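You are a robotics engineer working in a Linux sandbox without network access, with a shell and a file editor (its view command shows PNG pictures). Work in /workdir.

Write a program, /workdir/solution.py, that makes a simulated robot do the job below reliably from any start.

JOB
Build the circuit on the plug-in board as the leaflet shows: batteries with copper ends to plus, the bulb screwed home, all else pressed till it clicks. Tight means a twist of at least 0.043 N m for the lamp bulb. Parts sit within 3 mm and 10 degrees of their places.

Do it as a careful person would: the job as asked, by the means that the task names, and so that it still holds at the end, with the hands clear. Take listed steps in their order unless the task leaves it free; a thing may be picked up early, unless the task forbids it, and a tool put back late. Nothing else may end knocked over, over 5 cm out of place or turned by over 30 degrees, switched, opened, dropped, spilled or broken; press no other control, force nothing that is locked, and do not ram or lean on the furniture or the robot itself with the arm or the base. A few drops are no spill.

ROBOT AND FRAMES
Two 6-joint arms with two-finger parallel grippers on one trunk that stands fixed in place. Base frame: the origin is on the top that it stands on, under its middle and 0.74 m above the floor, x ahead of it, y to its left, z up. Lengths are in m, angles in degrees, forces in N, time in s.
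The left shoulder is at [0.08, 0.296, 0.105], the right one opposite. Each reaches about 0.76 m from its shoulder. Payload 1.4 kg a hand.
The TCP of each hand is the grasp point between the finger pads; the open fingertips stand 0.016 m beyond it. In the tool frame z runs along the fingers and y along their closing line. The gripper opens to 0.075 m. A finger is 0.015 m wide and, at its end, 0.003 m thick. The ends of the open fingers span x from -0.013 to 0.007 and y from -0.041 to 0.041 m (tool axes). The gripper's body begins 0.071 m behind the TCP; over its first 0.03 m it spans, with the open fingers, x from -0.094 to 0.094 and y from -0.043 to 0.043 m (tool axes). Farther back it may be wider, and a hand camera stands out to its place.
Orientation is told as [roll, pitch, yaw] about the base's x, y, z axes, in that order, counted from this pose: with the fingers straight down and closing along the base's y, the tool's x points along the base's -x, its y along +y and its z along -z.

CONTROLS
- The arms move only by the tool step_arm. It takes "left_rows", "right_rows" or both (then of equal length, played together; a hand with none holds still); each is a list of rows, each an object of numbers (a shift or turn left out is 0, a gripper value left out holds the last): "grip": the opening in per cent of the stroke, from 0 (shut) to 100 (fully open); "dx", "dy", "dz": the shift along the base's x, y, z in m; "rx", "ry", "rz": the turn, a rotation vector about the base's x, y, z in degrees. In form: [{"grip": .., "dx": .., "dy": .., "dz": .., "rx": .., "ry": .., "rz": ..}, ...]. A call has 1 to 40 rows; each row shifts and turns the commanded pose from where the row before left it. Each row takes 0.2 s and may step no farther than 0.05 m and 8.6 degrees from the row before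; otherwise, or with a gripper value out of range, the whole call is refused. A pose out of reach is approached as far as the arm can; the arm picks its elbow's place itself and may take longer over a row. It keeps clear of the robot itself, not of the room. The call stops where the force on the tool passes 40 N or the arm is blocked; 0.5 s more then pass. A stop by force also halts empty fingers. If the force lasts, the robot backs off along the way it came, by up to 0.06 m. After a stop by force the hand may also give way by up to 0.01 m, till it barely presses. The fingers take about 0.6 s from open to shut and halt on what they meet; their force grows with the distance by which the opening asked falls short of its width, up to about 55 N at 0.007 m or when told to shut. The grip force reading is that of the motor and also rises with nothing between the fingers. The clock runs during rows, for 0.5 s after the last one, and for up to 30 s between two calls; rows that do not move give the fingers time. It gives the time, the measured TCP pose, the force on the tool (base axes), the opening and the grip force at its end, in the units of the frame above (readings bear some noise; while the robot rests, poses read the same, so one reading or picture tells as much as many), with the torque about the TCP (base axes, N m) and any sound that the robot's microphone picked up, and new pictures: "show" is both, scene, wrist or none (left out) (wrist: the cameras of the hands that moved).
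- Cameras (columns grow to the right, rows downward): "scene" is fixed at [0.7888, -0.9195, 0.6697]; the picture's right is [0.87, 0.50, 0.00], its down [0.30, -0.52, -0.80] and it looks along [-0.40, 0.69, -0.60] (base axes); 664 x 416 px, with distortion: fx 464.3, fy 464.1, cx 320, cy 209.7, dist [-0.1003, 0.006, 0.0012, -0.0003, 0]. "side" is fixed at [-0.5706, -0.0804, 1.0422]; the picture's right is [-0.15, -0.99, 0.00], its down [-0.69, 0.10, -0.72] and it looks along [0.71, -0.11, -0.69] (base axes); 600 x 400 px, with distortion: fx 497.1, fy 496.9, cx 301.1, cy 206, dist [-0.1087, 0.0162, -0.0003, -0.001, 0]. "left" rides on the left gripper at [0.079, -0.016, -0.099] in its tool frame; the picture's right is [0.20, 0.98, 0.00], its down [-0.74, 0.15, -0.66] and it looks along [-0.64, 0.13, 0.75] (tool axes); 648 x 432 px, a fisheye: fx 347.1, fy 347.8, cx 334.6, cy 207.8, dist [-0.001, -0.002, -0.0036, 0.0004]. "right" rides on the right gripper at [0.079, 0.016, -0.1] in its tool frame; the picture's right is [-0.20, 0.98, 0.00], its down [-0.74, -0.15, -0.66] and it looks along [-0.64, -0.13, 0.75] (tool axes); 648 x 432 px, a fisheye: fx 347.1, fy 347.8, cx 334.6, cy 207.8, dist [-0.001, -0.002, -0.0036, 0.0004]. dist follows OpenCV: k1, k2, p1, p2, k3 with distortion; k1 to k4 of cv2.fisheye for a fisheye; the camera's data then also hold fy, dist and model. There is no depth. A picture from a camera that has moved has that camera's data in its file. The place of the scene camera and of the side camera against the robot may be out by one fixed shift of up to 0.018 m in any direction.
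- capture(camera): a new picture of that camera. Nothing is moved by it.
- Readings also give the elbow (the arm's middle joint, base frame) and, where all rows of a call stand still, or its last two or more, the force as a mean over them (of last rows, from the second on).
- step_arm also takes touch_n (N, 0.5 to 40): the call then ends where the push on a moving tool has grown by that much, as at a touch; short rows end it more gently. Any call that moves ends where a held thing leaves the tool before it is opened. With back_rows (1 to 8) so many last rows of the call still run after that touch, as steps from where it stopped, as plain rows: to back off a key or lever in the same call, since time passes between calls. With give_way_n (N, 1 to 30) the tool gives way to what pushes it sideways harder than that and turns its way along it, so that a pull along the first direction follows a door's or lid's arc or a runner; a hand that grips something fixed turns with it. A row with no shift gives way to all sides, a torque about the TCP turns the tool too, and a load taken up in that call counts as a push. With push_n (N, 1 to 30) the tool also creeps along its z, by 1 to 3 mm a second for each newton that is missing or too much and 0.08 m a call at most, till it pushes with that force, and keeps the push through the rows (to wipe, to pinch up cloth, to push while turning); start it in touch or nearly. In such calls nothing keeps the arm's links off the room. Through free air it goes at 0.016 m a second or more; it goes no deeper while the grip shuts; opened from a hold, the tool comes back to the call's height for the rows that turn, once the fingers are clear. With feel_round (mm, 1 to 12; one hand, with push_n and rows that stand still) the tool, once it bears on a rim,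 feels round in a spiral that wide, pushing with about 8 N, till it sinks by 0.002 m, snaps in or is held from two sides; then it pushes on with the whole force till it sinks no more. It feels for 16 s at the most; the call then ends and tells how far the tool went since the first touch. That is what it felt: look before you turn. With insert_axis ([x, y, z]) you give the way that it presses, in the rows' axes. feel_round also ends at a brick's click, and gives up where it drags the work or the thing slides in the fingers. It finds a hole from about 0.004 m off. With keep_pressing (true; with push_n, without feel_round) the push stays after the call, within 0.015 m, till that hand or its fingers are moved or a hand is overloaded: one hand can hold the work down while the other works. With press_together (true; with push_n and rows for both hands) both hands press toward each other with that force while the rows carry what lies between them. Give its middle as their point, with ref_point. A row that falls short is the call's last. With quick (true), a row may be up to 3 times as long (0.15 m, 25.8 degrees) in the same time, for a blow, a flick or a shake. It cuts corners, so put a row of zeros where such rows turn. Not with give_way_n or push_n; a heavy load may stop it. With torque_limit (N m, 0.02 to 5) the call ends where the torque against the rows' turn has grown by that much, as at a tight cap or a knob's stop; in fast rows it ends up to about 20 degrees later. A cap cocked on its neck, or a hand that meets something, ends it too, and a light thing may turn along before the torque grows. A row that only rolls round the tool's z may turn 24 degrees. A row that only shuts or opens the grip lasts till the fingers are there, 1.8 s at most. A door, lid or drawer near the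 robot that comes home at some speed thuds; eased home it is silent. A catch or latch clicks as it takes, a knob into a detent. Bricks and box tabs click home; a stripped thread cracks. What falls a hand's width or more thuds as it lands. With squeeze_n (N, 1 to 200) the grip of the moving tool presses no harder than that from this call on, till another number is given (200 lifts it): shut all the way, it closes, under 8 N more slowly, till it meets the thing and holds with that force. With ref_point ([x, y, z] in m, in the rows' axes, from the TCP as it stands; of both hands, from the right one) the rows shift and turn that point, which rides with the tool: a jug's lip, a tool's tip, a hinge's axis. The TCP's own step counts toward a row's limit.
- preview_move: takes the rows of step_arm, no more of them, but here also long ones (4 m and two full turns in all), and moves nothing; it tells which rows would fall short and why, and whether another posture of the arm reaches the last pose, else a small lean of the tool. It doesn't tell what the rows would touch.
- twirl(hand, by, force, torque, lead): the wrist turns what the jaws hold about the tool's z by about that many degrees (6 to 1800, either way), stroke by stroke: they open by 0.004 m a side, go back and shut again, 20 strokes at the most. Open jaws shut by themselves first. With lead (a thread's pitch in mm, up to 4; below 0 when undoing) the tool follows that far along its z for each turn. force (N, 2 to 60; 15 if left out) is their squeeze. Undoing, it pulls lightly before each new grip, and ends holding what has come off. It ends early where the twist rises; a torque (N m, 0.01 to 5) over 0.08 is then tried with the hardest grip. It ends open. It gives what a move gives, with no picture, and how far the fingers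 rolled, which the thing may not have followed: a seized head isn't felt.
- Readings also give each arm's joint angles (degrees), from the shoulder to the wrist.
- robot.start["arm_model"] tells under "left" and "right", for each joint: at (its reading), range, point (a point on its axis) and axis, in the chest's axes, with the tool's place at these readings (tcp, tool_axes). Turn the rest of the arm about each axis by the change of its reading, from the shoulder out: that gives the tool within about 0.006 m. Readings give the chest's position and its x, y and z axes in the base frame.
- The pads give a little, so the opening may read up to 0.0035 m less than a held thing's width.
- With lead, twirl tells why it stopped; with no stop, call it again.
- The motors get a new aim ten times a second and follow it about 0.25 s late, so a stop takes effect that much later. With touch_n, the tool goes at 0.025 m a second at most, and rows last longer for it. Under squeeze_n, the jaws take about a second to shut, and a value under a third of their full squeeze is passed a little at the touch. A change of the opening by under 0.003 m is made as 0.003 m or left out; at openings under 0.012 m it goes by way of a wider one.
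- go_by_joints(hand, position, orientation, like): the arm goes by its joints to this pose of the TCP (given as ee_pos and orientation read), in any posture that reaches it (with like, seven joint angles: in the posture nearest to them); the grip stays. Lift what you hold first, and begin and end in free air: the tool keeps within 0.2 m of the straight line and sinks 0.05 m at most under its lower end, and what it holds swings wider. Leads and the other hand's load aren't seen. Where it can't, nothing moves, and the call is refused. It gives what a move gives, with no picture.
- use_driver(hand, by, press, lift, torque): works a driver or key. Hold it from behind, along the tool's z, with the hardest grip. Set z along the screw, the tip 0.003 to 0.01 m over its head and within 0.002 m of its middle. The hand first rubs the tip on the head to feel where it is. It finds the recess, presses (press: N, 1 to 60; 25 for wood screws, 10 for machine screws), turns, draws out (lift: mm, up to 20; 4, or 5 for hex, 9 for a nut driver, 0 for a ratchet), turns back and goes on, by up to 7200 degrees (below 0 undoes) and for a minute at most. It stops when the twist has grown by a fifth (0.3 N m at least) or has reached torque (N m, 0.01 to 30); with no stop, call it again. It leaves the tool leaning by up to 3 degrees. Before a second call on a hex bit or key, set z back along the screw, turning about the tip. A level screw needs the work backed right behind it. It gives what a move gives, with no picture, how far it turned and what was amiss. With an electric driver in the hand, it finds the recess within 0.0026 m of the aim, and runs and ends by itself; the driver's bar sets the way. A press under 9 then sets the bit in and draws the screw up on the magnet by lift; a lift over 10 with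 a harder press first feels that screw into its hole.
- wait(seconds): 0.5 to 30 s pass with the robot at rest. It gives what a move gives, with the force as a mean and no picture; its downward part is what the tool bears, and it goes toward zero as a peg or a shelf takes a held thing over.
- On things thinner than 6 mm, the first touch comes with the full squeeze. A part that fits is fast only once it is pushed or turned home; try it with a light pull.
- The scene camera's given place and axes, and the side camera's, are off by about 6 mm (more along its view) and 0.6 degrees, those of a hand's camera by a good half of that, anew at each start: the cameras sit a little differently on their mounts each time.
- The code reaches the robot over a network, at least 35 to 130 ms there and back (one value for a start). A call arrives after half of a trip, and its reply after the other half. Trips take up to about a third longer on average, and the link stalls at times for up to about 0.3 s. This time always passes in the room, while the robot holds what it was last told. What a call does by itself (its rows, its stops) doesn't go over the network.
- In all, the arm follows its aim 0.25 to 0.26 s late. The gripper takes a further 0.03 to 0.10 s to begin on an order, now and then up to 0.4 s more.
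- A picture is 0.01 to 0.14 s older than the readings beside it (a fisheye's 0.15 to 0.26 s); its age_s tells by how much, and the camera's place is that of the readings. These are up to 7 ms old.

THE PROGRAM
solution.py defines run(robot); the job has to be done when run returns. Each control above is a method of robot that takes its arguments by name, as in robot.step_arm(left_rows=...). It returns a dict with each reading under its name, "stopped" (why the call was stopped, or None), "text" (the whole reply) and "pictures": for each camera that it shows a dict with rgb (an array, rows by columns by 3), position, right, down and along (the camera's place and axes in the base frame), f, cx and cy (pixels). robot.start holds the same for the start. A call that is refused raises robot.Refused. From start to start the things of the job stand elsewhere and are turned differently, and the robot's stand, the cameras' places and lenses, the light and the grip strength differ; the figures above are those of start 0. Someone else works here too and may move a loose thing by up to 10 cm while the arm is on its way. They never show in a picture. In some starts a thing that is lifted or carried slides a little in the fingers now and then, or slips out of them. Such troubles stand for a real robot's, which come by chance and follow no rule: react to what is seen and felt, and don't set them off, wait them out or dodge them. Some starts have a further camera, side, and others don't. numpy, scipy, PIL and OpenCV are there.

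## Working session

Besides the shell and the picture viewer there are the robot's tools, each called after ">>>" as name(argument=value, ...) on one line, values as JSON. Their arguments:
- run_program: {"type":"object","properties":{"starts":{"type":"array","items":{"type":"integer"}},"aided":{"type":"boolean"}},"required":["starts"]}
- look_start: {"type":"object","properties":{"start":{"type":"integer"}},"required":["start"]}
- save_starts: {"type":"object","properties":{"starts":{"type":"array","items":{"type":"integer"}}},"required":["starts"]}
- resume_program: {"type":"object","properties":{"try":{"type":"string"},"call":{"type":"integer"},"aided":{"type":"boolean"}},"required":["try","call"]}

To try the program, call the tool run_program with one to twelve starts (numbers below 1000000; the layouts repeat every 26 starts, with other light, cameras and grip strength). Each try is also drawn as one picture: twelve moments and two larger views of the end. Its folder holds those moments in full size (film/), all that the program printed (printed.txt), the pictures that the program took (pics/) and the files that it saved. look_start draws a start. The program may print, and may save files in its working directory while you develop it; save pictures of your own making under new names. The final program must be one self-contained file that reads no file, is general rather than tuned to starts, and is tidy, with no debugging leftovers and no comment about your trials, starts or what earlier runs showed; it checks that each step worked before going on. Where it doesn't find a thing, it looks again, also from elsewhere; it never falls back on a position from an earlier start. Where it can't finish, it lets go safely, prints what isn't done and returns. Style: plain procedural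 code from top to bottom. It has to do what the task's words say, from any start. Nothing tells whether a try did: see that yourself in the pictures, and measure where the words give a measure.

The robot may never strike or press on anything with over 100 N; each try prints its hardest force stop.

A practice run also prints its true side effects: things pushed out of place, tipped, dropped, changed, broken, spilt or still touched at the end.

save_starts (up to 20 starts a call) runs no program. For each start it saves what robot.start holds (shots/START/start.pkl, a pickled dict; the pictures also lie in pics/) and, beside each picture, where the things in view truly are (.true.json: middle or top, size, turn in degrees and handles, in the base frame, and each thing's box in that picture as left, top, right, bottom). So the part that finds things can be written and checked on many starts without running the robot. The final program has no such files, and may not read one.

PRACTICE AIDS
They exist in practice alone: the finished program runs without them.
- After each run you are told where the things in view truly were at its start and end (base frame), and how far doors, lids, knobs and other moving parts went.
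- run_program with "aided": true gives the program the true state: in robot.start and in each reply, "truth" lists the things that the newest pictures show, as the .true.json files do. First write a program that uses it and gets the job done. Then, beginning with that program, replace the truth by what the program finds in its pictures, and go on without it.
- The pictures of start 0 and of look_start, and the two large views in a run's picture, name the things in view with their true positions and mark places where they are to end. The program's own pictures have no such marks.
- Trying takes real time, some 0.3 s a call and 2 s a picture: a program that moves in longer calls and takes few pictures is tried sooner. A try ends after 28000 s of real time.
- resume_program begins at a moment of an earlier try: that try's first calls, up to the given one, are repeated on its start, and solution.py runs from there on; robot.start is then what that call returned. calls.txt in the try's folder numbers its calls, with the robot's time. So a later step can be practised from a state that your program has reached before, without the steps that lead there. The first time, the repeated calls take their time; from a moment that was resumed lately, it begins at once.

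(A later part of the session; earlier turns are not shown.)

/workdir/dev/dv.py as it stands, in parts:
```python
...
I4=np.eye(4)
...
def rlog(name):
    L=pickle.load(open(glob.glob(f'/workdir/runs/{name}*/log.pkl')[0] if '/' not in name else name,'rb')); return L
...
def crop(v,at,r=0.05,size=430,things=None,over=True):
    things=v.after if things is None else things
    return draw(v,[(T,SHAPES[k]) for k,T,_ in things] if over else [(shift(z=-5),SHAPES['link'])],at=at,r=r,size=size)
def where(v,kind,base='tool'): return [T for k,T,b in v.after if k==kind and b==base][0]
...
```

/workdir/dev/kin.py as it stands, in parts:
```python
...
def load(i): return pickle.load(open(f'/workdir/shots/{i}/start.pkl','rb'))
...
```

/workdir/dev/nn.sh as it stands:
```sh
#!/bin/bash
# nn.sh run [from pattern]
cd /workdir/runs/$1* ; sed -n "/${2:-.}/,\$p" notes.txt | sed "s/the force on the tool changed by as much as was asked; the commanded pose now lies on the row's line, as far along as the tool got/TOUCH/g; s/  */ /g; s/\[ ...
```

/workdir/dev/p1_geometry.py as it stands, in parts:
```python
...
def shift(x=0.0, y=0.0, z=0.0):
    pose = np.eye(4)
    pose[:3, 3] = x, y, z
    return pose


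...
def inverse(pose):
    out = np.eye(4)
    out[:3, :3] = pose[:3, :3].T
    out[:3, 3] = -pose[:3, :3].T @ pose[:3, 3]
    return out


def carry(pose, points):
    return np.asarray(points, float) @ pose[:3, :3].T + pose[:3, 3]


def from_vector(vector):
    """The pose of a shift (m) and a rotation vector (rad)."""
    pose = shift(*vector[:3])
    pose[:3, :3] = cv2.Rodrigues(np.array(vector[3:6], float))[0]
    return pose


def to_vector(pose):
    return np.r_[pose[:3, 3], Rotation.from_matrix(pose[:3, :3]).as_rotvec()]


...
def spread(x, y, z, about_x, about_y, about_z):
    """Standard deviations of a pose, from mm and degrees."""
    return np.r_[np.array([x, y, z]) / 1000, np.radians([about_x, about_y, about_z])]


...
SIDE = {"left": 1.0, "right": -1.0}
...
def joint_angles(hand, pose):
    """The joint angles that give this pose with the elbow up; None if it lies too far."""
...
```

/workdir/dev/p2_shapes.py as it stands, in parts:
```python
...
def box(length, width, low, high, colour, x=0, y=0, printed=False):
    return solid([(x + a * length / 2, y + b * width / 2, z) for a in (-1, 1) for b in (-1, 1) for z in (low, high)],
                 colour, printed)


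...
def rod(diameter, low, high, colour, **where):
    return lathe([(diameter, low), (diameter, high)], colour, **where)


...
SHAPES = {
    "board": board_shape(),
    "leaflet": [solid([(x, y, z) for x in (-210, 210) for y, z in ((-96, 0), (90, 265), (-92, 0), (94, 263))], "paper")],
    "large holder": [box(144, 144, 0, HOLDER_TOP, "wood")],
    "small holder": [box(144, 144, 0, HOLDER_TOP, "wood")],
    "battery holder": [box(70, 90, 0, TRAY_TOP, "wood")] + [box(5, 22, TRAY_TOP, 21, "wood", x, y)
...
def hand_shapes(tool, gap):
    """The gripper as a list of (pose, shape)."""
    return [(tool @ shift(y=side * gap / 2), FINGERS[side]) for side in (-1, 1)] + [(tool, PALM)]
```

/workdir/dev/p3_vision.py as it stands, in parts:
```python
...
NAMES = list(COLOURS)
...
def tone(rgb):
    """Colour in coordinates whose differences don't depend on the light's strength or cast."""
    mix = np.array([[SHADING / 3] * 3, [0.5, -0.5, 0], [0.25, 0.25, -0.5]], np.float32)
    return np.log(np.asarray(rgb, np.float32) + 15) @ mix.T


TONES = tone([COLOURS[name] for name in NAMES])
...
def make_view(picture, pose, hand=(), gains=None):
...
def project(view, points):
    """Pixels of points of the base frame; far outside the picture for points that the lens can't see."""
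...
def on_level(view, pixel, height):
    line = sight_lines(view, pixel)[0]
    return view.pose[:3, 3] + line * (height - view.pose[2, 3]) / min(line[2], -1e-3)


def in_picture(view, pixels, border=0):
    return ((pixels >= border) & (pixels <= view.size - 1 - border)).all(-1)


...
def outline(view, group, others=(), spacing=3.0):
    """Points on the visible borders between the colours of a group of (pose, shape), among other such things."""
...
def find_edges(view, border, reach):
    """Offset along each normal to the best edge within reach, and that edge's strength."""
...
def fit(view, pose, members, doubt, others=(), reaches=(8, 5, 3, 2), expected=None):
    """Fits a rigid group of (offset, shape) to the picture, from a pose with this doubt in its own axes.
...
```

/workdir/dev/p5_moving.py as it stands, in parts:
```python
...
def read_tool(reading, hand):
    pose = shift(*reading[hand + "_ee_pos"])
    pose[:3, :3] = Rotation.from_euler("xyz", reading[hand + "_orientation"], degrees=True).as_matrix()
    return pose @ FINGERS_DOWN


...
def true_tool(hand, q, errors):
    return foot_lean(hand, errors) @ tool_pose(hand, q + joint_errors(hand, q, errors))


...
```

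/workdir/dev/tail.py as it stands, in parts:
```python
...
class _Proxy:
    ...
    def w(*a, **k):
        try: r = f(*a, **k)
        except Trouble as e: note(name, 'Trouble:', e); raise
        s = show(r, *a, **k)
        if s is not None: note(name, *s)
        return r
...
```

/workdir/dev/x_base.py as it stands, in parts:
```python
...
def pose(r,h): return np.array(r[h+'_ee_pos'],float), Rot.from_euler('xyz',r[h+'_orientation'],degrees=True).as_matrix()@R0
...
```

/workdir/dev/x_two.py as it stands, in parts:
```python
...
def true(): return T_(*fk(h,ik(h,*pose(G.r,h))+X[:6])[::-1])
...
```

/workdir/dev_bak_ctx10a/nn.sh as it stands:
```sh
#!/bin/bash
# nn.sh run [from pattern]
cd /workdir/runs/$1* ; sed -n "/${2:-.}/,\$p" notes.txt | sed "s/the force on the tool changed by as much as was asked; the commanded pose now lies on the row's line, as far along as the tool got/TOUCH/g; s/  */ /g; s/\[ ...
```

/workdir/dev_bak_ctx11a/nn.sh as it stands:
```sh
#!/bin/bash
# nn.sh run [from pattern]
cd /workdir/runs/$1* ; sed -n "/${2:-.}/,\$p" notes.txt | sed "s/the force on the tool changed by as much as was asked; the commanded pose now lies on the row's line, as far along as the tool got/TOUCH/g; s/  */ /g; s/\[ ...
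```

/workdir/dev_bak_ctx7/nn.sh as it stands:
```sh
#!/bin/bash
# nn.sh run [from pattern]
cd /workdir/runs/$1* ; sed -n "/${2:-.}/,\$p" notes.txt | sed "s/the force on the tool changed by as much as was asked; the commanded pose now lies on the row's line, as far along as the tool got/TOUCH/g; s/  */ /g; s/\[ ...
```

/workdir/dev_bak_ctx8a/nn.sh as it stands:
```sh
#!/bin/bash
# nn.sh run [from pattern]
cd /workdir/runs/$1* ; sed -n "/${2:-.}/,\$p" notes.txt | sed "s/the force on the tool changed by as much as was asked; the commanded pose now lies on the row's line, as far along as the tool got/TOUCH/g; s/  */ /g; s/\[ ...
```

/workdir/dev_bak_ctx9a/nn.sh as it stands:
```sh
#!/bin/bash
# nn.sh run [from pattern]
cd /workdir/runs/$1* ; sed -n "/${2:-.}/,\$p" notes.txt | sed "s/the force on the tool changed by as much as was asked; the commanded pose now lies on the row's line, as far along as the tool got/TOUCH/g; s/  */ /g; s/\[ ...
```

View /workdir/v/a.jpg

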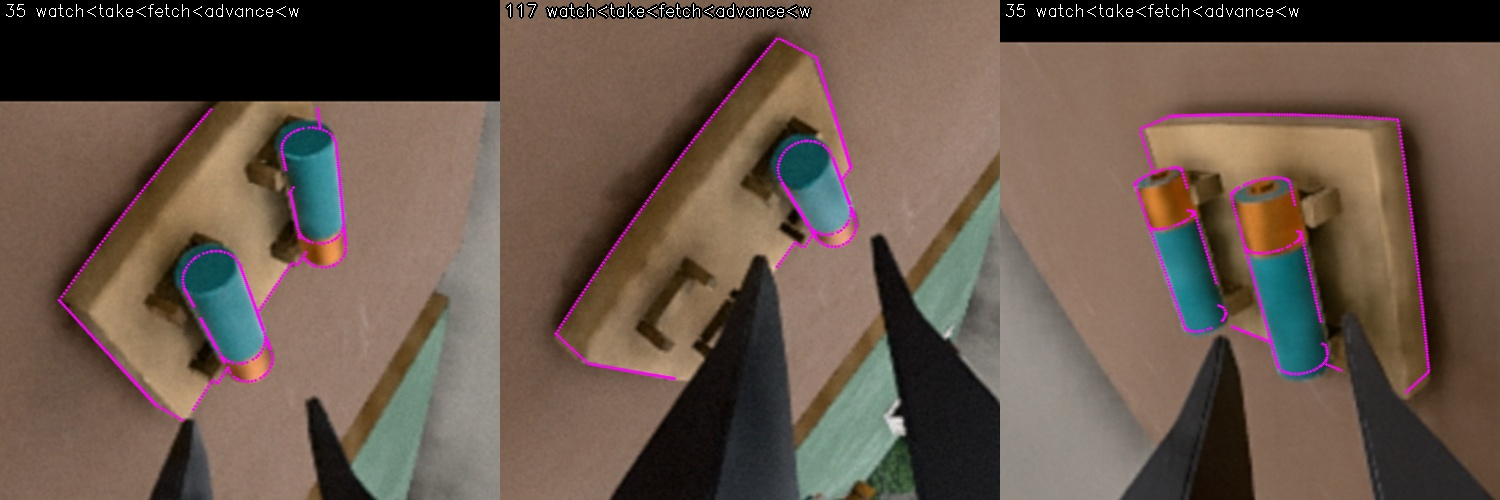

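```bash
cd /workdir && python - <<'E'
import json,glob
seen=set()
for f in sorted(glob.glob('shots/*/pics/*.true.json')):
    d=json.load(open(f)); L=d if isinstance(d,list) else d.get('things',d)
    for t in L:
        key=t['name']
        if key not in seen: seen.add(key); print({k:v for k,v in t.items() if k not in('box',)})
E
cd dev; cat t12.py | head -30
```

```text
{'name': 'circuit board', 'centre': [0.374, -0.196, 0.02], 'size': [0.24, 0.19, 0.04], 'yaw': -59.0, 'tilt': 0, 'foot_top_z': [0.0, 0.04]}
{'name': 'battery', 'centre': [0.623, -0.493, 0.023], 'size': [0.048, 0.014, 0.014], 'yaw': -63.0, 'tilt': 9, 'foot_top_z': [0.015, 0.031]}
{'name': 'switch block', 'centre': [0.552, -0.417, 0.035], 'size': [0.05, 0.022, 0.041], 'yaw': -45.0, 'tilt': 0, 'foot_top_z': [0.014, 0.055]}
{'name': 'link block', 'centre': [0.142, -0.126, 0.03], 'size': [0.05, 0.022, 0.032], 'yaw': -47.0, 'tilt': 0, 'foot_top_z': [0.014, 0.046]}
{'name': 'lamp block', 'centre': [0.495, -0.36, 0.036], 'size': [0.05, 0.022, 0.043], 'yaw': -45.0, 'tilt': 0, 'foot_top_z': [0.014, 0.057]}
{'name': 'motor block', 'centre': [0.127, -0.044, 0.048], 'size': [0.05, 0.022, 0.068], 'yaw': -47.0, 'tilt': 0, 'foot_top_z': [0.014, 0.082]}
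{'name': 'buzzer block', 'centre': [0.208, -0.064, 0.035], 'size': [0.05, 0.022, 0.041], 'yaw': -47.0, 'tilt': 0, 'foot_top_z': [0.014, 0.055]}
{'name': 'lamp bulb', 'centre': [0.212, 0.105, 0.03], 'size': [0.02, 0.019, 0.035], 'yaw': -38.0, 'tilt': 0, 'foot_top_z': [0.012, 0.047]}
{'name': 'toy propeller', 'centre': [0.249, 0.145, 0.023], 'size': [0.047, 0.052, 0.022], 'yaw': -38.0, 'tilt': 0, 'foot_top_z': [0.012, 0.034]}
{'name': 'bulb holder', 'centre': [0.234, 0.133, 0.011], 'size': [0.07, 0.11, 0.021], 'yaw': -38.0, 'tilt': 0, 'foot_top_z': [0.0, 0.021]}
{'name': 'leaflet', 'centre': [0.618, -0.042, 0.133], 'size': [0.42, 0.193, 0.265], 'yaw': -37.0, 'tilt': 0, 'foot_top_z': [0.0, 0.265]}
{'name': 'small block holder', 'centre': [0.151, -0.07, 0.013], 'size': [0.144, 0.144, 0.026], 'yaw': -47.0, 'tilt': 0, 'foot_top_z': [0.0, 0.026]}
{'name': 'large block holder', 'centre': [0.508, -0.394, 0.013], 'size': [0.144, 0.144, 0.026], 'yaw': -61.0, 'tilt': 0, 'foot_top_z': [0.0, 0.026]}
{'name': 'battery holder', 'centre': [0.09, -0.124, 0.011], 'size': [0.07, 0.09, 0.021], 'yaw': -149.0, 'tilt': 0, 'foot_top_z': [0.0, 0.021]}
from dv import *
from kin import truth,load
import sys
def tp(t,z=0): return shift(*t['centre'][:2],z)@turn('z',t['yaw'])
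def members(n): return [(I4,SHAPES[n])]+[(shift(x/1e3,y/1e3,z/1e3),SHAPES[k]) for k,x,y,z in SEATS[n]]
def true_poses(i):
    T=truth(i); g=lambda n:[t for t in T if t['name']==n]; o={}
    for n,k,off in (('board','circuit board',I4),('large holder','lamp block',shift(.04,.04)),('small holder','motor block',shift(.035)),('bulb holder','lamp bulb',shift(0,.036)),('leaflet','leaflet',I4)):
        if g(k): o[n]=tp(g(k)[0])@off
    b=g('battery')
    if len(b)==2: o['battery holder']=shift(*np.mean([k['centre'][:2] for k in b],0))@turn('z',b[0]['yaw'])@shift(0,-.001)
    return o
if __name__=='__main__':
  out=[]
  for i in range(int(sys.argv[1]),26,2):
    st=load(i); TP=true_poses(i)
    for c in ('scene','side','left','right'):
        p=st['pictures'][c]; v=make_view(p,given_pose(p))
        for n in SEATS:
            m=members(n); t0=time.time(); res=[]
            for T in candidates(v,m,4):
                r=fit(v,T,m,ON_TABLE if c[0]=='s' else spread(15,15,15,4,4,6),(),(4,3,2) if c[0]=='s' else (16,10,6,4,3,2))
                d=min([apart(r.pose@turn('z',a),TP[n]) for a in ((0,180) if n=='board' else (0,))],key=lambda d:d[1]) if n in TP else (9,9)
                res.append((r.share,r.count,colour_match(v,r.pose,m),*d))
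            out.append((i,c,n,res,time.time()-t0,n in TP and in_picture(v,project(v,TP[n][:3,3]))))
  pickle.dump(out,open('/tmp/det%s.pkl'%sys.argv[1],'wb'))
```

```bash
cd /workdir/dev && cat > t63.py <<'E'
from dv import *
import sys
cases=[]
for d in sorted(glob.glob('/workdir/runs/03[34]_*')):
    n=d.split('/')[-1]; L=rlog(n)
    last=pickle.load(open(d+'/start.pkl','rb')); G={}
    for i,(nm,st,kw,r,sn) in enumerate(L[:200]):
        if 'right_ee_pos' in r: last=r
        if sn is None: continue
        for c,p in (r.get('pictures') or {}).items():
            if c not in SIDE: continue
            A=L[i+1][4]['things']; bats=[T for k,T,b in A if k=='battery' and b=='battery holder']
            want=('watch' in st and 'take' in st or 'confirm' in st) and bats
            if c in G and not want: continue
            p=dict(p,rgb=cv2.imdecode(p['rgb'],1)); q=joint_angles(c,read_tool(last,c)); T=true_tool(c,q,sn['errors'][c]); g=last[c+'_finger_gap']
            v=make_view(p,T@sn['mount'][c]@from_vector(sn['errors'][c][8:14]),hand_shapes(T,g),G.get(c)); G.setdefault(c,v.gains)
            if not want: continue
            H=[T for k,T,b in A if k=='battery holder'][0]
            dist=np.linalg.norm(H[:3,3]-v.pose[:3,3])
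            if dist<.19 and in_picture(v,project(v,H[:3,3]),10):
                v.tag='%s %d'%(n[-3:],i+1); cases.append((v,H,[np.sign((inverse(H)@b)[1,3]) for b in bats]))
    del L
print(len(cases)); pickle.dump(cases,open('/tmp/tray.pkl','wb'))
np.set_printoptions(precision=1)
for v,H,sg in cases:
    out=[]
    for s in sg:
        B=H@shift(0,-.021 if s<0 else .023,.023); r=fit(v,B,[(I4,SHAPES['battery'])],spread(5,3,3,1,2,2),[(H,SHAPES['battery holder'])],(7,5,3,2,2))
        out+=[to_vector(inverse(B)@r.pose)[:3]*1e3,round(r.share,2)]
    print(v.tag,'eye',carry(inverse(H),v.pose[:3,3])*1e3,*out)
E
python t63.py
```

```text
24
357 46 eye [-92.    0.8 153.9] [-2.  -0.6  0.5] 0.84 [-1.7  0.2  0.5] 0.91
357 75 eye [-92.3  43.6 152.3] [-1.6 -0.2  0.5] 0.9
362 61 eye [-134.2   -7.6   45.2] [-1.3  0.8  0.1] 0.51 [-1.2  0.6  1. ] 0.51
362 103 eye [-131.1   52.3   64.6] [-6.   0.7  1.5] 0.61
362 108 eye [-134.6   37.4   70.8] [-5.4  0.2  1.3] 0.67
362 110 eye [-136.5   38.2   46.6] [-6.7  0.4 -0. ] 0.37
368 35 eye [-151.6   46.5   74. ] [ 1.  -0.3  0.2] 0.48 [ 1.3 -0.6 -0.1] 0.48
368 82 eye [-155.7    0.6   78. ] [-3.4 -1.6  0.4] 0.61
368 85 eye [-163.3   10.    95. ] [-0.8 -1.8  1.4] 0.7
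368 87 eye [-157.4    6.7   66.1] [ 0.5 -2.4  0.7] 0.76
386 42 eye [-80.1   2.3 158.3] [-1.9 -0.4  1.1] 0.85 [-2.1  0.4  1.5] 0.84
386 64 eye [-83.1 -16.4 158.7] [-2.6  0.4  2. ] 0.82
418 65 eye [-141.3  -18.9   65.2] [-1.1  0.   0.5] 0.37 [-2.  -0.5  0.9] 0.49
418 98 eye [-166.4    6.2   60.9] [-3.  -0.6  0.9] 0.62
419 35 eye [-136.4  -43.2  100.2] [ 0.5  0.6 -0.2] 0.69 [0.2 0.5 0.3] 0.72
419 68 eye [-122.9  -51.5  109.3] [-2.9 -1.2  1.6] 0.79
421 50 eye [-137.9   -9.7   52.9] [-1.8 -0.2  1. ] 0.31 [-0.5  0.3  0.9] 0.59
421 85 eye [-161.2   17.    70.8] [-4.4  0.1  0.6] 0.62
421 90 eye [-169.2   25.    66.6] [-5.2  0.1  0.6] 0.46
432 42 eye [ 83.4  38.2 147.8] [-0.8 -1.1 -0.8] 0.7 [-0.3  0.2 -0.4] 0.71
432 64 eye [ 82.2  -3.5 151.1] [ 0.8 -0.   1.6] 0.7
434 35 eye [  70.5 -131.6  108.5] [-1.6 -0.2 -0.1] 0.74 [-0.9 -0.2  0. ] 0.77
436 35 eye [-148.4  -70.3   91.6] [-3.9 -1.   0.5] 0.68 [-2.6 -0.1  0.2] 0.84
436 117 eye [-160.8   -8.8   79.8] [-4.4 -0.2  0.6] 0.52
```

```bash
cd /workdir/dev && cat > t64.py <<'E'
from dv import *
cases=pickle.load(open('/tmp/tray.pkl','rb'))
def make(d,lo,mid,hi,z,y0,y1,L,W,H):
    bat=[rod(d,lo,mid,'teal',lying=True),rod(d,mid,hi,'copper',lying=True)]
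    tray=[box(L,W,0,H,'wood')]+[box(5,22,H,21,'wood',x,y) for x in(-16,16) for y in(y0,y1)]
    return lambda sg:[(I4,tray)]+[(shift(0,(y0 if s<0 else y1)/1e3,z/1e3),bat) for s in sg]
def tot(P,Ts):
    m=make(**P); a=n=0; out=[]
    for (v,_,sg),T in zip(cases,Ts):
        M=m(sg); r=fit(v,T,M,spread(5,5,3,1,1,2),(),(4,2.5)); b=outline(v,[(r.pose@o,s) for o,s in M],spacing=2.)
        o,s=find_edges(v,b,3); w=np.clip((s-.15)/.3,0,1); k=np.where(b.colours==NAMES.index('wood'),1,2.)
        a+=(k*(w*np.minimum(o*o,3.)+(1-w)*3)).sum(); n+=k.sum(); out.append(r.pose)
    return a/n,out
P=dict(d=13.8,lo=-24.3,mid=11,hi=24.3,z=23,y0=-21,y1=23,L=70,W=90,H=12)
best,Ts=tot(P,[c[1] for c in cases]); best,Ts=tot(P,Ts); print(best)
for st in (1,.5,.25):
  for k in P:
    for sg in (1,-1):
        moved=False
        while True:
            Q=dict(P);Q[k]+=sg*st*(.5 if k=='d' else 1); c,t=tot(Q,Ts)
            if c<best-1e-4: best,P,moved,Ts=c,Q,True,t
            else: break
        if moved: break
  print(round(best,3),P,flush=True)
np.set_printoptions(precision=1)
print(np.array([to_vector(inverse(c[1])@t)[:3]*1e3 for c,t in zip(cases,Ts)]).T)
E
time python t64.py
```

```text
1.4382842951227235
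1.367 {'d': 13.3, 'lo': -25.3, 'mid': 10, 'hi': 24.3, 'z': 23, 'y0': -22, 'y1': 23, 'L': 69, 'W': 90, 'H': 13}
1.315 {'d': 14.05, 'lo': -25.8, 'mid': 10, 'hi': 23.8, 'z': 24.0, 'y0': -22, 'y1': 23, 'L': 69, 'W': 90.5, 'H': 13}
1.284 {'d': 13.925, 'lo': -25.55, 'mid': 10, 'hi': 23.8, 'z': 24.0, 'y0': -22, 'y1': 23, 'L': 69, 'W': 90.5, 'H': 13}
[[ 0.3  0.   1.1  1.5  1.2  1.9  0.8  0.9  1.5  1.7 -0.1  0.1  1.6  4.8  6.9 -2.9  1.1  1.5  2.  -0.4 -0.3  0.1  1.1  1.7]
 [-0.1  0.   0.5 -0.4 -0.2 -0.2  0.3 -0.3 -0.1 -0.3  0.1  0.1  0.2 -0.6  2.6 -2.6  0.3 -0.1 -0.1 -0.3  0.1  0.6  0.6  0.1]
 [-1.3 -1.  -0.9 -1.3 -1.2 -1.1 -0.9 -1.1 -1.4 -1.2 -1.  -1.  -1.2 -1.5 -4.   1.9 -1.  -1.4 -1.3 -2.2 -1.3 -1.2 -1.4 -1.3]]
real	0m28.643s
user	0m28.141s
sys	0m0.696s
```

```bash
cd /workdir/dev && cat > t65.py <<'E'
import re,glob,pickle,collections,numpy as np
S=collections.defaultdict(list)
for d in sorted(glob.glob('/workdir/runs/03[3-9]_*')):
    L=[l[1] for l in pickle.load(open(d+'/log.pkl','rb'))]; base=None
    for l in open(d+'/notes.txt'):
        l=re.sub(r'\s+',' ',l); w=l.split()
        if len(w)>3 and w[2]=='follow': base=(w[0],w[3])
        m=re.match(r'(\d+) t\d+ refit_part (\w+) (F?) ?\[(.*)\] ([\d.]+) (\d+) ([\d.]+)',l)
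        if not m: continue
        st=L[int(m[1])-1].replace('w<','').split('<')
        who='hand' if m[3] else ('regrip' if 'take' in st[:4] else 'left') if 'watch' in st and base==(m[1],'board') else None
        if who: S[m[2],who].append((float(m[5]),int(m[6]),float(m[7]),d[-3:]+':'+m[1]))
for k in sorted(S):
    a=np.array([s[:3] for s in S[k]]); print(k,len(a),'share',np.quantile(a[:,0],[0,.1,.5,.9]).round(2),'n',np.quantile(a[:,1],[0,.5]),'col',np.quantile(a[:,2],[0,.1,.5]).round(2),' '.join('%s(%.2f,%.2f)'%(s[3],s[0],s[2]) for s in sorted(S[k])[:5] if s[0]<.45))
E
python t65.py
```

```text
('battery', 'hand') 58 share [0.19 0.49 0.67 0.87] n [27. 66.] col [0.21 0.34 0.82] 436:123(0.19,0.84) 436:45(0.41,0.68) 434:43(0.44,0.35)
('battery', 'left') 30 share [0.12 0.16 0.56 0.65] n [ 39. 100.] col [0.26 0.31 0.93] 418:113(0.12,0.37) 436:52(0.16,0.27) 436:67(0.16,0.39) 421:158(0.16,0.27) 436:82(0.24,0.42)
('battery', 'regrip') 22 share [0.17 0.18 0.44 0.7 ] n [ 90. 100.] col [0.35 0.38 0.88] 436:72(0.17,0.38) 436:55(0.18,0.35) 436:70(0.18,0.39) 436:87(0.21,0.40) 436:57(0.21,0.35)
('bulb', 'hand') 24 share [0.04 0.19 0.53 0.76] n [41. 64.] col [0.01 0.09 0.83] 432:313(0.04,0.10) 386:271(0.06,0.52) 432:291(0.18,0.08) 432:269(0.22,0.01) 386:269(0.38,0.38)
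('bulb', 'left') 8 share [0.8  0.9  0.97 1.  ] n [59.  64.5] col [0.98 0.99 0.99] 
('bulb', 'regrip') 114 share [0.15 0.7  0.9  0.98] n [54.  60.5] col [0.1  0.98 0.99] 432:328(0.15,0.10) 432:326(0.16,0.14)
('buzzer', 'hand') 22 share [0.5  0.54 0.62 0.71] n [127. 133.] col [0.44 0.46 0.48] 
('buzzer', 'left') 10 share [0.6  0.61 0.67 0.75] n [181. 185.] col [0.53 0.54 0.77] 
('buzzer', 'regrip') 2 share [0.64 0.65 0.68 0.71] n [182.  192.5] col [0.76 0.77 0.81] 
('lamp', 'hand') 28 share [0.65 0.69 0.74 0.8 ] n [ 98. 123.] col [0.83 0.89 0.92] 
('lamp', 'left') 9 share [0.65 0.66 0.74 0.79] n [172. 178.] col [0.91 0.94 0.96] 
('link', 'hand') 78 share [0.32 0.34 0.78 0.86] n [138. 155.] col [0.34 0.37 0.62] 418:313(0.32,0.98) 418:343(0.33,0.97) 418:326(0.34,0.98) 418:322(0.34,0.98) 418:340(0.34,0.99)
('link', 'left') 37 share [0.57 0.81 0.86 0.94] n [165. 179.] col [0.88 0.95 0.97] 
('link', 'regrip') 20 share [0.81 0.82 0.89 0.93] n [163. 180.] col [0.7  0.73 0.95] 
('motor', 'hand') 22 share [0.47 0.5  0.57 0.65] n [109.  119.5] col [0.78 0.85 0.93] 
('motor', 'left') 11 share [0.59 0.59 0.67 0.74] n [172. 182.] col [0.85 0.87 0.94] 
('motor', 'regrip') 4 share [0.65 0.66 0.69 0.72] n [170. 186.] col [0.9  0.91 0.92] 
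('propeller', 'hand') 44 share [0.43 0.5  0.72 0.94] n [ 99. 132.] col [0.59 0.68 0.76] 386:397(0.43,0.82) 386:443(0.44,0.72)
('propeller', 'left') 9 share [0.12 0.59 0.83 0.87] n [126. 130.] col [0.82 0.96 0.99] 386:482(0.12,0.82)
('propeller', 'regrip') 2 share [0.84 0.84 0.86 0.88] n [121. 130.] col [0.98 0.98 0.98] 
('switch', 'hand') 18 share [0.42 0.47 0.66 0.76] n [123. 145.] col [0.28 0.45 0.67] 421:197(0.42,0.70)
('switch', 'left') 15 share [0.67 0.72 0.81 0.88] n [168. 182.] col [0.69 0.71 0.85] 
('switch', 'regrip') 12 share [0.67 0.72 0.8  0.88] n [168. 181.] col [0.6  0.62 0.9 ] 
```

```bash
cd /workdir/dev && F='detect\|follow board\|advance'; ./nn.sh 034_start418 "^10[0-9] " 130 | grep -v "$F" | head -20; echo; ./nn.sh 034_start421 "^14[6-9] " 130 | grep -v "$F" | head -18; echo;  ./nn.sh 034_start418 "^29[0-9] " 130 | grep -v "$F" | head -40; echo;  ./nn.sh 033_start386 "^38[5-9] " 130 | grep -v "$F" | head -50
```

```text
101 t204 take battery gap 12.9 miss [-3.02 -0. 0.02 -0. -0.74 0. ]
104 t211 refit_part battery F [-0.23 -0.26 -0.25 0. -0. 0. ] 0.77 60 0.94
106 t214 refit_part battery F [-0.36 -0.37 -0.19 0. 0.01 0. ] 0.54 91 0.92
109 t219 move insert z 49.22 sl 51.15 n 2 F [-0.1 -0.7 2.2] T [0.03 -0.03 -0.02]
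109 t219 insert battery slant 51.15 [1.1 -0.26 5.28 0.13 -0.34 0.01] F [-0.1 -0.7 2.2]
113 t223 refit_part battery [-0.07 -0.04 0.26 -0.01 -0.01 0.05] 0.12 116 0.37
116 t232 refit_part battery [-0.22 -0.04 0.42 -0.02 -0.01 0.51] 0.46 95 0.87
118 t233 refit_part battery [-0.06 0. -0.1 -0.01 -0.02 0.12] 0.4 113 0.78
121 t237 take battery gap 13.2 miss [0.63 0. 0.95 0. -0.08 0. ]
122 t237 ! play<move<w<press_home {'heard': 'snap'}
122 t238 move press_home z 41.8 sl 0.58 n 1 F [1. 0.3 14.3] T [0.11 0.02 0.03]
123 t239 press_home battery True [-0.07 -0.03 -0.67] turn [0.07 -0.08 -0. ] F [-1.8 -0.8 0.1]
126 t242 refit_part battery [0.12 0.36 2.69 -0.04 -0.03 -0.09] 0.58 104 0.9
126 t242 install battery DONE
126 t242 checkpoint step2
129 t249 follow large holder [0.51 -2.87 0.75 -0.45 -0.23 -0.4 ] 0.69 825 0.81 z -0.17
129 t249 refit_part lamp [-1.21 0.66 -0.8 0.01 -0.01 -1.27] 0.8 162 1.0
131 t251 follow large holder [0.97 -0.63 0.98 0.14 -0.18 -0.07] 0.6 892 0.79 z 0.82
131 t251 refit_part lamp [-1.2 0.56 -1.06 -0.01 -0.09 -1.39] 0.79 184 1.0
133 t254 take lamp gap 21.0 miss [-0.75 0. 0.59 0. -0.12 0. ]

147 t254 refit_part battery F [0.02 0.07 0.05 -0. 0.02 -0. ] 0.5 62 0.92
147 t254 insert Trouble: the battery has slid in the fingers
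149 t258 refit_part battery F [0.06 0.13 -0.2 -0. 0. 0. ] 0.68 41 0.92
151 t260 refit_part battery F [0.15 0.07 -0.29 0. -0. 0. ] 0.76 41 0.92
154 t265 move insert z 50.4 sl 57.76 n 2 F [-3.5 -2.7 0.3] T [-0.03 0.02 -0.04]
154 t265 insert battery slant 57.76 [-0.19 1.3 4.98 0.19 0.33 -0.2 ] F [-3.5 -2.7 0.3]
158 t268 refit_part battery [0.06 0.05 -0.74 -0.02 -0.02 -0.32] 0.16 123 0.27
161 t273 refit_part battery [-0.26 -0.18 0.46 -0.05 -0.05 -0.64] 0.63 94 0.97
163 t275 refit_part battery [0.06 -0.05 0.02 -0.01 -0.01 -0.38] 0.6 105 0.98
165 t277 take battery gap 13.2 miss [0.77 0. 1.75 0. 0.33 0. ]
166 t277 ! play<move<w<press_home {'heard': 'snap'}
166 t278 move press_home z 40.75 sl 0.19 n 1 F [1.2 1.2 14. ] T [-0.02 0.04 -0.01]
167 t280 press_home battery True [-1. -0.31 -0.24] turn [-0.06 0.08 0.1 ] F [1.7 0.3 -0.2]
170 t283 refit_part battery [-0.43 -0.24 -0.35 -0.04 -0.04 -0.38] 0.56 89 0.98
170 t283 install battery DONE
170 t283 checkpoint step2
173 t287 follow large holder [-1.96 4.32 3.41 -0.49 0.04 0.11] 0.8 717 0.89 z -0.28
173 t287 refit_part link [2.03 -0.74 -1.65 0.03 -0.06 -0.48] 0.87 171 0.78

290 t444 take buzzer gap 21.0 miss [0.81 0. 0.14 0. -0.19 0. ]
293 t453 refit_part buzzer F [1.37 0.29 0.4 0. -0.03 0. ] 0.58 133 0.5
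295 t455 refit_part buzzer F [0.76 0.21 0.75 0. -0.03 0. ] 0.56 127 0.49
298 t459 move insert z 45.65 sl 0.23 n 2 F [1.6 0. 1.8] T [-0.01 0.03 -0.02]
298 t459 insert buzzer slant 0.23 [1.08 -0.08 3.45 -0.02 -0.09 0.04] F [1.6 0. 1.8]
299 t459 ! play<move<w<press_home {'heard': 'snap'}
299 t460 move press_home z 40.25 sl 0.36 n 1 F [-0.7 0.5 12.8] T [-0.1 -0.32 -0.08]
300 t461 press_home buzzer True [1.31 -0.67 -0.67] turn [0.22 0.2 0.01] F [-0.4 0.7 -1.5]
303 t464 refit_part buzzer [-0.04 -0.19 0.27 -0.07 -0.09 -0.01] 0.62 185 0.85
303 t464 install buzzer DONE
303 t464 checkpoint step8
306 t467 follow large holder [-2.06 0.34 -0.3 -0.04 -0.21 -0.03] 0.86 389 0.76 z 0.87
306 t467 refit_part link [0.94 -1.87 -1.19 0.05 -0.11 0.31] 0.71 160 0.52
308 t469 follow large holder [0.58 0.03 0.15 0.26 0.35 -0.07] 0.78 443 0.73 z 1.02
308 t469 refit_part link [-0.55 0.77 0.24 -0.01 0.08 0.04] 0.58 190 0.46
310 t472 take link gap 21.0 miss [1.74 0. 1.83 0. 0.06 0. ]
313 t477 refit_part link F [1.14 0.09 0.6 -0. -0.02 0. ] 0.32 159 0.98
315 t481 refit_part link F [1.23 0.18 0.43 -0.01 -0.02 0.01] 0.34 154 0.96
318 t487 move insert z 49.61 sl 35.07 n 2 F [-0.4 0.1 6.9] T [0.12 0.09 -0.02]
319 t487 refit_part link F [1.05 0.07 0.56 -0. -0.02 0. ] 0.35 152 0.99
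322 t492 refit_part link F [0.19 0.12 -0.16 -0.01 -0. 0.01] 0.34 151 0.98
325 t498 move insert z 49.46 sl 35.06 n 2 F [2.8 2.8 6.8] T [0.14 0.16 -0.01]
326 t498 refit_part link F [-0.02 0.01 -0.04 -0. -0. 0. ] 0.34 149 0.98
329 t502 refit_part link F [0.17 0.1 -0.18 -0.01 -0. 0.01] 0.34 154 0.98
332 t508 move insert z 49.7 sl 34.97 n 2 F [1.8 2.1 6. ] T [0.11 0.16 0.03]
333 t508 refit_part link F [-0.04 -0.02 -0. -0. -0. 0. ] 0.34 153 0.98
336 t513 refit_part link F [0.16 0.13 -0.2 -0.01 -0. 0.01] 0.34 157 0.98
339 t519 move insert z 49.5 sl 35.27 n 2 F [1. 2.8 6.6] T [0.12 0.15 -0.02]
340 t519 refit_part link F [-0.05 0. -0.03 -0. -0. 0. ] 0.34 152 0.99
343 t524 refit_part link F [0.22 0.14 -0.19 -0.01 -0. 0.01] 0.33 150 0.97
346 t530 move insert z 42.17 sl 35.08 n 2 F [0.4 0.4 0. ] T [0. -0.03 0. ]
346 t530 insert link slant 35.08 [2.01 -0.09 3.53 -0.12 -0.09 -0.17] F [0.4 0.4 0. ]
350 t534 refit_part link [-0.03 -0.04 -2.38 -0.07 0.05 0.04] 0.57 177 0.97
353 t540 refit_part link [0.31 -0.16 0.29 -0.04 0.02 0.23] 0.94 166 0.95
355 t542 refit_part link [0.17 -0.29 -0.66 -0.05 -0.1 0.01] 0.92 192 0.95
357 t544 take link gap 21.0 miss [0.09 0. 0.54 0. 0.17 0. ]
358 t545 move press_home z 40.76 sl 0.48 n 1 F [-0.2 0.9 12.6] T [-0.11 -0.02 -0.02]
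359 t545 ! play<move<w<press_home {'heard': 'snap'}
359 t546 move press_home z 39.16 sl 0.69 n 1 F [1. -0.1 20.8] T [0.11 -0.15 -0.05]
360 t548 press_home link True [0.24 -0.74 -0.16] turn [-0.06 0.22 0.21] F [-4.2 0.2 0.7]

385 t568 take propeller gap 13.4 miss [-1.39 -0. 0.55 0. -0.26 0. ]
388 t572 refit_part propeller F [0.24 -0.05 0.22 0.01 0.07 0.01] 0.56 131 0.71
390 t575 refit_part propeller F [0.3 -0.09 0.3 0. 0.06 0.01] 0.58 132 0.76
393 t580 move insert z 101.58 sl 40.94 n 2 F [-2.6 1.2 10. ] T [0. 0.23 -0.05]
394 t580 refit_part propeller F [0.43 -0.08 0.37 0. 0.04 0. ] 0.46 132 0.75
397 t584 refit_part propeller F [0.21 -0.16 0.06 -0. 0.01 0.01] 0.43 134 0.82
397 t584 insert Trouble: the propeller has slid in the fingers
399 t587 refit_part propeller F [0. -0.01 0.13 0.01 0.02 -0. ] 0.7 136 0.65
401 t590 refit_part propeller F [0.05 -0.05 0.08 0.01 0.04 -0. ] 0.75 137 0.64
404 t595 move insert z 101.23 sl 42.75 n 2 F [-0.6 0.4 5.9] T [0.01 0.18 -0.01]
405 t595 refit_part propeller F [0.1 0.05 0.02 0. 0.02 0.01] 0.69 137 0.72
408 t599 refit_part propeller F [-0.1 0.04 0.04 0.01 0.09 0.01] 0.81 134 0.59
411 t604 move insert z 101.81 sl 43.32 n 2 F [-1.8 0.1 7. ] T [0.04 0.19 0.07]
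412 t604 refit_part propeller F [-0.01 0.09 0.02 0.01 0.08 0.01] 0.75 136 0.76
415 t608 refit_part propeller F [-0.09 -0.15 0.22 0.01 0.08 -0.01] 0.72 134 0.71
418 t613 move insert z 101.63 sl 43.44 n 2 F [-1.4 0.8 6.8] T [0. 0.19 0.02]
419 t613 refit_part propeller F [0. 0.19 0.04 0.01 0.08 0.01] 0.74 135 0.71
422 t617 refit_part propeller F [0.03 -0.32 0.18 0. 0.01 -0.01] 0.53 134 0.76
425 t622 move insert z 101.18 sl 43.44 n 2 F [-1.3 -0.8 7.4] T [0.03 0.19 0.01]
426 t622 refit_part propeller F [0.06 0.5 -0. -0. 0.03 0.01] 0.52 134 0.76
429 t626 refit_part propeller F [0.02 0.4 0.05 0. 0.03 0. ] 0.53 135 0.7
432 t631 move insert z 99.55 sl 44.56 n 2 F [0. -0.2 3.2] T [0.03 0.07 0.01]
433 t631 refit_part propeller F [-0. 0.72 0.05 0. 0.03 -0. ] 0.49 134 0.68
436 t635 refit_part propeller F [-0.01 -1.71 0.37 0. 0.02 -0.02] 0.57 135 0.73
439 t640 move insert z 102.0 sl 44.13 n 2 F [-0.1 0.4 4.3] T [0. 0.11 0.04]
440 t640 refit_part propeller F [-0.05 0.2 0.14 0. 0.02 -0.01] 0.53 135 0.66
443 t644 refit_part propeller F [-0.05 -0.05 0.07 -0. 0.01 -0. ] 0.44 135 0.72
446 t649 move insert z 101.43 sl 43.25 n 2 F [-0.9 0. 6.8] T [0.02 0.16 -0.01]
447 t649 refit_part propeller F [-0.07 0.02 0.13 -0. 0.01 0. ] 0.51 134 0.69
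450 t653 refit_part propeller F [-0.07 -0.04 0.09 -0.01 0. 0.01] 0.47 134 0.76
450 t653 insert Trouble: the propeller has slid in the fingers
452 t656 refit_part propeller F [0. -0.07 0. 0. 0.02 0. ] 0.7 133 0.7
454 t659 refit_part propeller F [0.03 -0.01 0.01 0.01 0.03 -0.01] 0.69 133 0.79
457 t664 move insert z 100.9 sl 45.73 n 2 F [-0.4 0.8 6.6] T [0. 0.16 0.08]
458 t664 refit_part propeller F [0.05 -0.01 -0.29 0. -0. 0.01] 0.83 132 0.77
461 t668 refit_part propeller F [0.08 0. -0.17 0.01 0.01 0.01] 0.78 134 0.71
464 t673 move insert z 101.53 sl 45.88 n 2 F [-2.6 0.6 6.6] T [0.05 0.17 -0.02]
465 t673 refit_part propeller F [-0.15 -0.03 -0.15 -0.01 0.01 0.02] 0.67 132 0.68
468 t677 refit_part propeller F [-0.03 0.23 -0.06 0.01 0.04 0.01] 0.6 130 0.69
471 t682 move insert z 101.76 sl 46.26 n 2 F [-2.2 0.1 6.1] T [0.05 0.17 0.01]
472 t682 refit_part propeller F [-0.18 0.19 0.11 0.01 0.06 -0. ] 0.56 131 0.75
475 t686 refit_part propeller F [-0.13 0.11 0.21 0.01 0.07 -0.01] 0.55 130 0.76
478 t691 move insert z 100.0 sl 46.24 n 2 F [-1.6 0.5 4.7] T [-0.01 0.14 0. ]
478 t691 insert propeller slant 46.24 [-1.29 -0.29 5.92 0.5 0.6 0.13] F [-1.6 0.5 4.7]
482 t695 refit_part propeller [-0.06 0.62 1.02 -0.08 0.01 -0.02] 0.12 130 0.82
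485 t700 refit_part propeller [-0.24 0.2 -6.07 -0.05 0.05 0.05] 0.88 121 0.98
487 t702 refit_part propeller [0.13 0.14 -0.06 0.09 0.09 0.31] 0.84 139 0.99
489 t705 take propeller gap 13.9 miss [1.11 0. 0.62 0. 0.17 0. ]
490 t705 ! play<move<w<press_home {'heard': 'snap'}
490 t706 move press_home z 91.45 sl 0.75 n 1 F [0.1 1.2 12. ] T [0.01 -0.08 0.02]
```

```bash
cd /workdir/dev && sed -n 1,22p p4_finding.py; sed -n 80,120p p4_finding.py; cat ed.py; cat > t66.py <<'E'
from dv import *
# keep the few views needed: in-hand bulb views and the search views of 432
def some(n,idx):
    d=glob.glob('/workdir/runs/%s*'%n)[0]; L=rlog(n); last=pickle.load(open(d+'/start.pkl','rb')); G={}; out={}
    for i,(nm,st,kw,r,sn) in enumerate(L):
        if 'right_ee_pos' in r: last=r
        for c,p in (r.get('pictures') or {}).items():
            want=idx(i+1,st,sn) if callable(idx) else i+1 in idx
            if c not in SIDE or c in G and not want: continue
            p=dict(p,rgb=cv2.imdecode(p['rgb'],1)); q=joint_angles(c,read_tool(last,c)); T=true_tool(c,q,sn['errors'][c]); g=last[c+'_finger_gap']
            v=make_view(p,T@sn['mount'][c]@from_vector(sn['errors'][c][8:14]),hand_shapes(T,g),G.get(c)); G.setdefault(c,v.gains)
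            v.tool=T; v.gap=g; v.q=q; v.cam=c; v.tag='%s %d'%(n[-3:],i+1); v.before=sn['things']; v.after=L[i+1][4]['things']
            if want: out[i+1]=v
    return out
if __name__=='__main__':
    H=[]
    for d in sorted(glob.glob('/workdir/runs/03[34]_*')):
        H+=list(some(d.split('/')[-1],lambda i,st,sn:'sight' in st and any(k=='bulb' and b=='tool' for k,_,b in sn['things'])).values())
    pickle.dump(H,open('/tmp/bulbhand.pkl','wb')); print(len(H))
    S=some('034_start432',[330,332,334,339,345,347]); pickle.dump(S,open('/tmp/search.pkl','wb'))
    cv2.imwrite('/workdir/v/a.jpg',np.hstack([crop(v,np.array([.26,.245,.03]),r=.06,size=250,over=False) for v in S.values()]))
E
python t66.py
```

```text
# ---------------------------------------------------------------- finding things anywhere on the table

CELL = 0.005
TABLE = np.stack(np.meshgrid(np.arange(-0.2, 0.95, CELL), np.arange(-0.95, 0.95, CELL), indexing="ij"), -1)
ON_TABLE = spread(10, 10, 0.3, 0.2, 0.2, 6)


def likeness(tones, colour):
    """How much each tone looks like this colour, from 0 to 1; the hue has to suit better than the saturation."""
    light, *chroma = TONES[NAMES.index(colour)]
    saturation = np.hypot(*chroma)
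    a, b = chroma / saturation if saturation > 0.01 else (0, 1)
    tolerance = 0.07 if colour == "black" else 0.035
    misses = [(tones[..., 0] - light) / (0.08 if colour == "white" else 0.16),
              (tones[..., 1] * a + tones[..., 2] * b - saturation) / (tolerance + 0.3 * saturation),
              (tones[..., 1] * b - tones[..., 2] * a) / (tolerance + (0.35 if colour == "green" else 0.1) * saturation)]
    return np.exp(-0.5 * sum(miss ** 2 for miss in misses)).astype(np.float32)


def scattered(points, count):
def aligned(view, pose, members, others=(), span=30):
    """The pose, moved across the line of sight to where the outline suits the picture best."""
    border = outline(view, [(pose @ offset, shape) for offset, shape in members], others, spacing=4)
    if len(border.points) < 8:
        return pose
    steps = np.linspace(-span, span, 2 * min(span, 20) + 1)
    moves = np.stack(np.meshgrid(steps, steps), -1).reshape(-1, 2)
    pixels, across = border.pixels[:, None] + moves, 2.5 * border.normals[:, None]
    score = np.minimum(agreement(border, sample(view.tone, pixels - across), sample(view.tone, pixels + across)), 0.7)
    middle, eye = border.points.mean(0), view.pose[:3, 3]
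    line = sight_lines(view, project(view, middle) + moves[score.mean(0).argmax()])[0]
    return shift(*(eye + line * np.linalg.norm(middle - eye) - middle)) @ pose


def covered(view, group, others):
    """For pixels where a group is to be seen: their tones, its colours there, and the colours of what it hides."""
    corners = project(view, np.vstack([carry(pose, part.corners) for pose, shape in group for part in shape]))
    low, high = np.clip([corners.min(0), corners.max(0)], 0, view.size - 1)
    pixels = np.stack(np.meshgrid(*np.linspace(low, high, 50).T), -1).reshape(-1, 2)
    lines = sight_lines(view, pixels)
    distance, own = cast(view.pose[:3, 3], lines, group)
    depth, hidden = cast(view.pose[:3, 3], lines, [*others, *view.hand])
    shown = (distance < depth) & (high > low).all()
    return sample(view.tone, pixels)[shown], own[shown], hidden[shown]


def colour_match(view, pose, members, others=()):
    """The mean share, over a group's main colours, of pixels that show the colour expected there."""
    tones, own, _ = covered(view, [(pose @ offset, shape) for offset, shape in members], others)
    shares = [(likeness(tones[own == index], NAMES[index]) > 0.1).mean() for index in np.unique(own)
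              if NAMES[index] not in SHINY and (own == index).sum() > 60]
    return np.mean(shares) if shares else 0.0


def see_through(view, group, others):
    """The share of a group's pixels that show the wood or the board behind it rather than the group."""
    tones, own, hidden = covered(view, group, others)
    fits = np.array([likeness(tones, name) for name in NAMES])
    telling = np.isin(np.array(NAMES)[hidden], ("wood", "white")) & (np.linalg.norm(TONES[own] - TONES[hidden], axis=1) > FAINT)
    bare = fits[hidden, np.arange(len(own))] > np.maximum(fits[own, np.arange(len(own))], 0.05)
    return bare[telling].mean() if telling.sum() > 150 else 0.0
def sub(f,a,b,n=1):
    f='/workdir/dev/'+f if not f.startswith('/') else f
    s=open(f).read(); assert s.count(a)>=1,(f,a); open(f,'w').write(s.replace(a,b,n))
24
```

View /workdir/v/a.jpg

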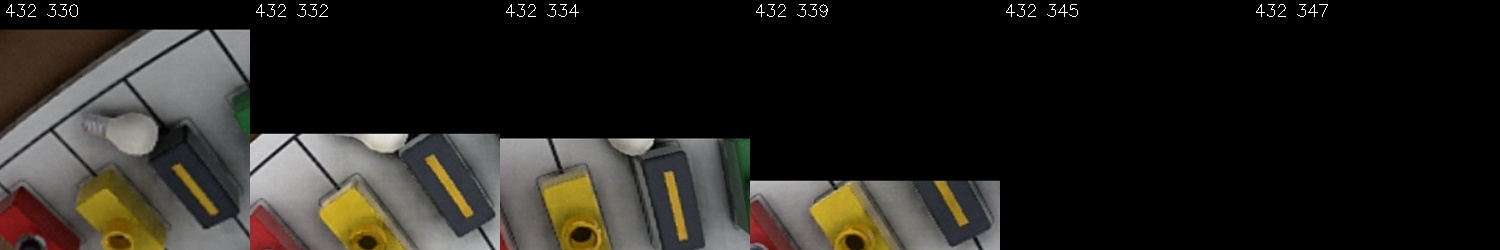

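```bash
cd /workdir/dev && cat > t67.py <<'E'
from dv import *
S=pickle.load(open('/tmp/search.pkl','rb')); v=S[330]
c=project(v,np.array([.26,.245,.032])).astype(int); print(c)
np.set_printoptions(precision=3)
for d in ((0,0),(4,0),(8,2),(-25,-20),(0,-30),(-30,20),(20,-30)): print(d,v.tone[c[1]+d[1]-2:c[1]+d[1]+3,c[0]+d[0]-2:c[0]+d[0]+3].reshape(-1,3).mean(0))
print(TONES[NAMES.index('glass')],TONES[NAMES.index('white')])
for i,v in S.items():
    g=np.uint8(np.clip((v.tone[...,0]-1.4)*300,0,255))
    for p2 in (.6,):
        C=cv2.HoughCircles(g,cv2.HOUGH_GRADIENT_ALT,1,8,param1=60,param2=p2,minRadius=4,maxRadius=30)
        out=[]
        for x,y,r in ([] if C is None else C[0]):
            P=on_level(v,np.array([x,y]),.03); out.append((*np.round(P[:2]*1e3),round(2e3*r*np.linalg.norm(P-v.pose[:3,3])/v.focal[0])))
        print(i,len(out),[tuple(map(int,o)) for o in out if 15<o[2]<25])
E
python t67.py
```

```text
[303  62]
(0, 0) [1.999 0.005 0.027]
(4, 0) [2.006 0.005 0.025]
(8, 2) [2.039 0.006 0.023]
(-25, -20) [ 2.032 -0.003 -0.006]
(0, -30) [ 1.74  -0.014 -0.021]
(-30, 20) [1.838 0.006 0.009]
(20, -30) [ 2.023 -0.004 -0.005]
[2.145 0.011 0.03 ] [ 2.213 -0.002 -0.007]
330 34 [(265, 249, 24), (253, 302, 24), (339, 180, 17), (263, 290, 17), (366, 379, 24)]
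332 30 [(317, 237, 22), (281, 304, 21), (326, 184, 16), (287, 250, 22), (300, 225, 20), (434, 311, 23), (420, 187, 22), (419, 248, 17), (366, 263, 18), (360, 211, 18)]
334 29 [(328, 188, 21), (320, 240, 20), (360, 211, 24), (282, 254, 18), (355, 312, 24), (380, 224, 22), (323, 357, 18)]
339 28 [(326, 185, 21), (319, 237, 20), (381, 276, 24), (396, 357, 24), (388, 316, 24), (418, 251, 23), (380, 227, 20), (444, 419, 20), (330, 367, 17), (345, -5, 24)]
345 25 [(340, 193, 24), (381, 343, 23), (506, 164, 24), (492, 122, 23), (404, 357, 17), (446, 281, 21), (353, 323, 17), (450, 562, 20)]
347 22 [(367, 355, 17), (450, 285, 16), (412, 298, 24), (360, 384, 17), (468, 374, 17), (449, 557, 20)]
```

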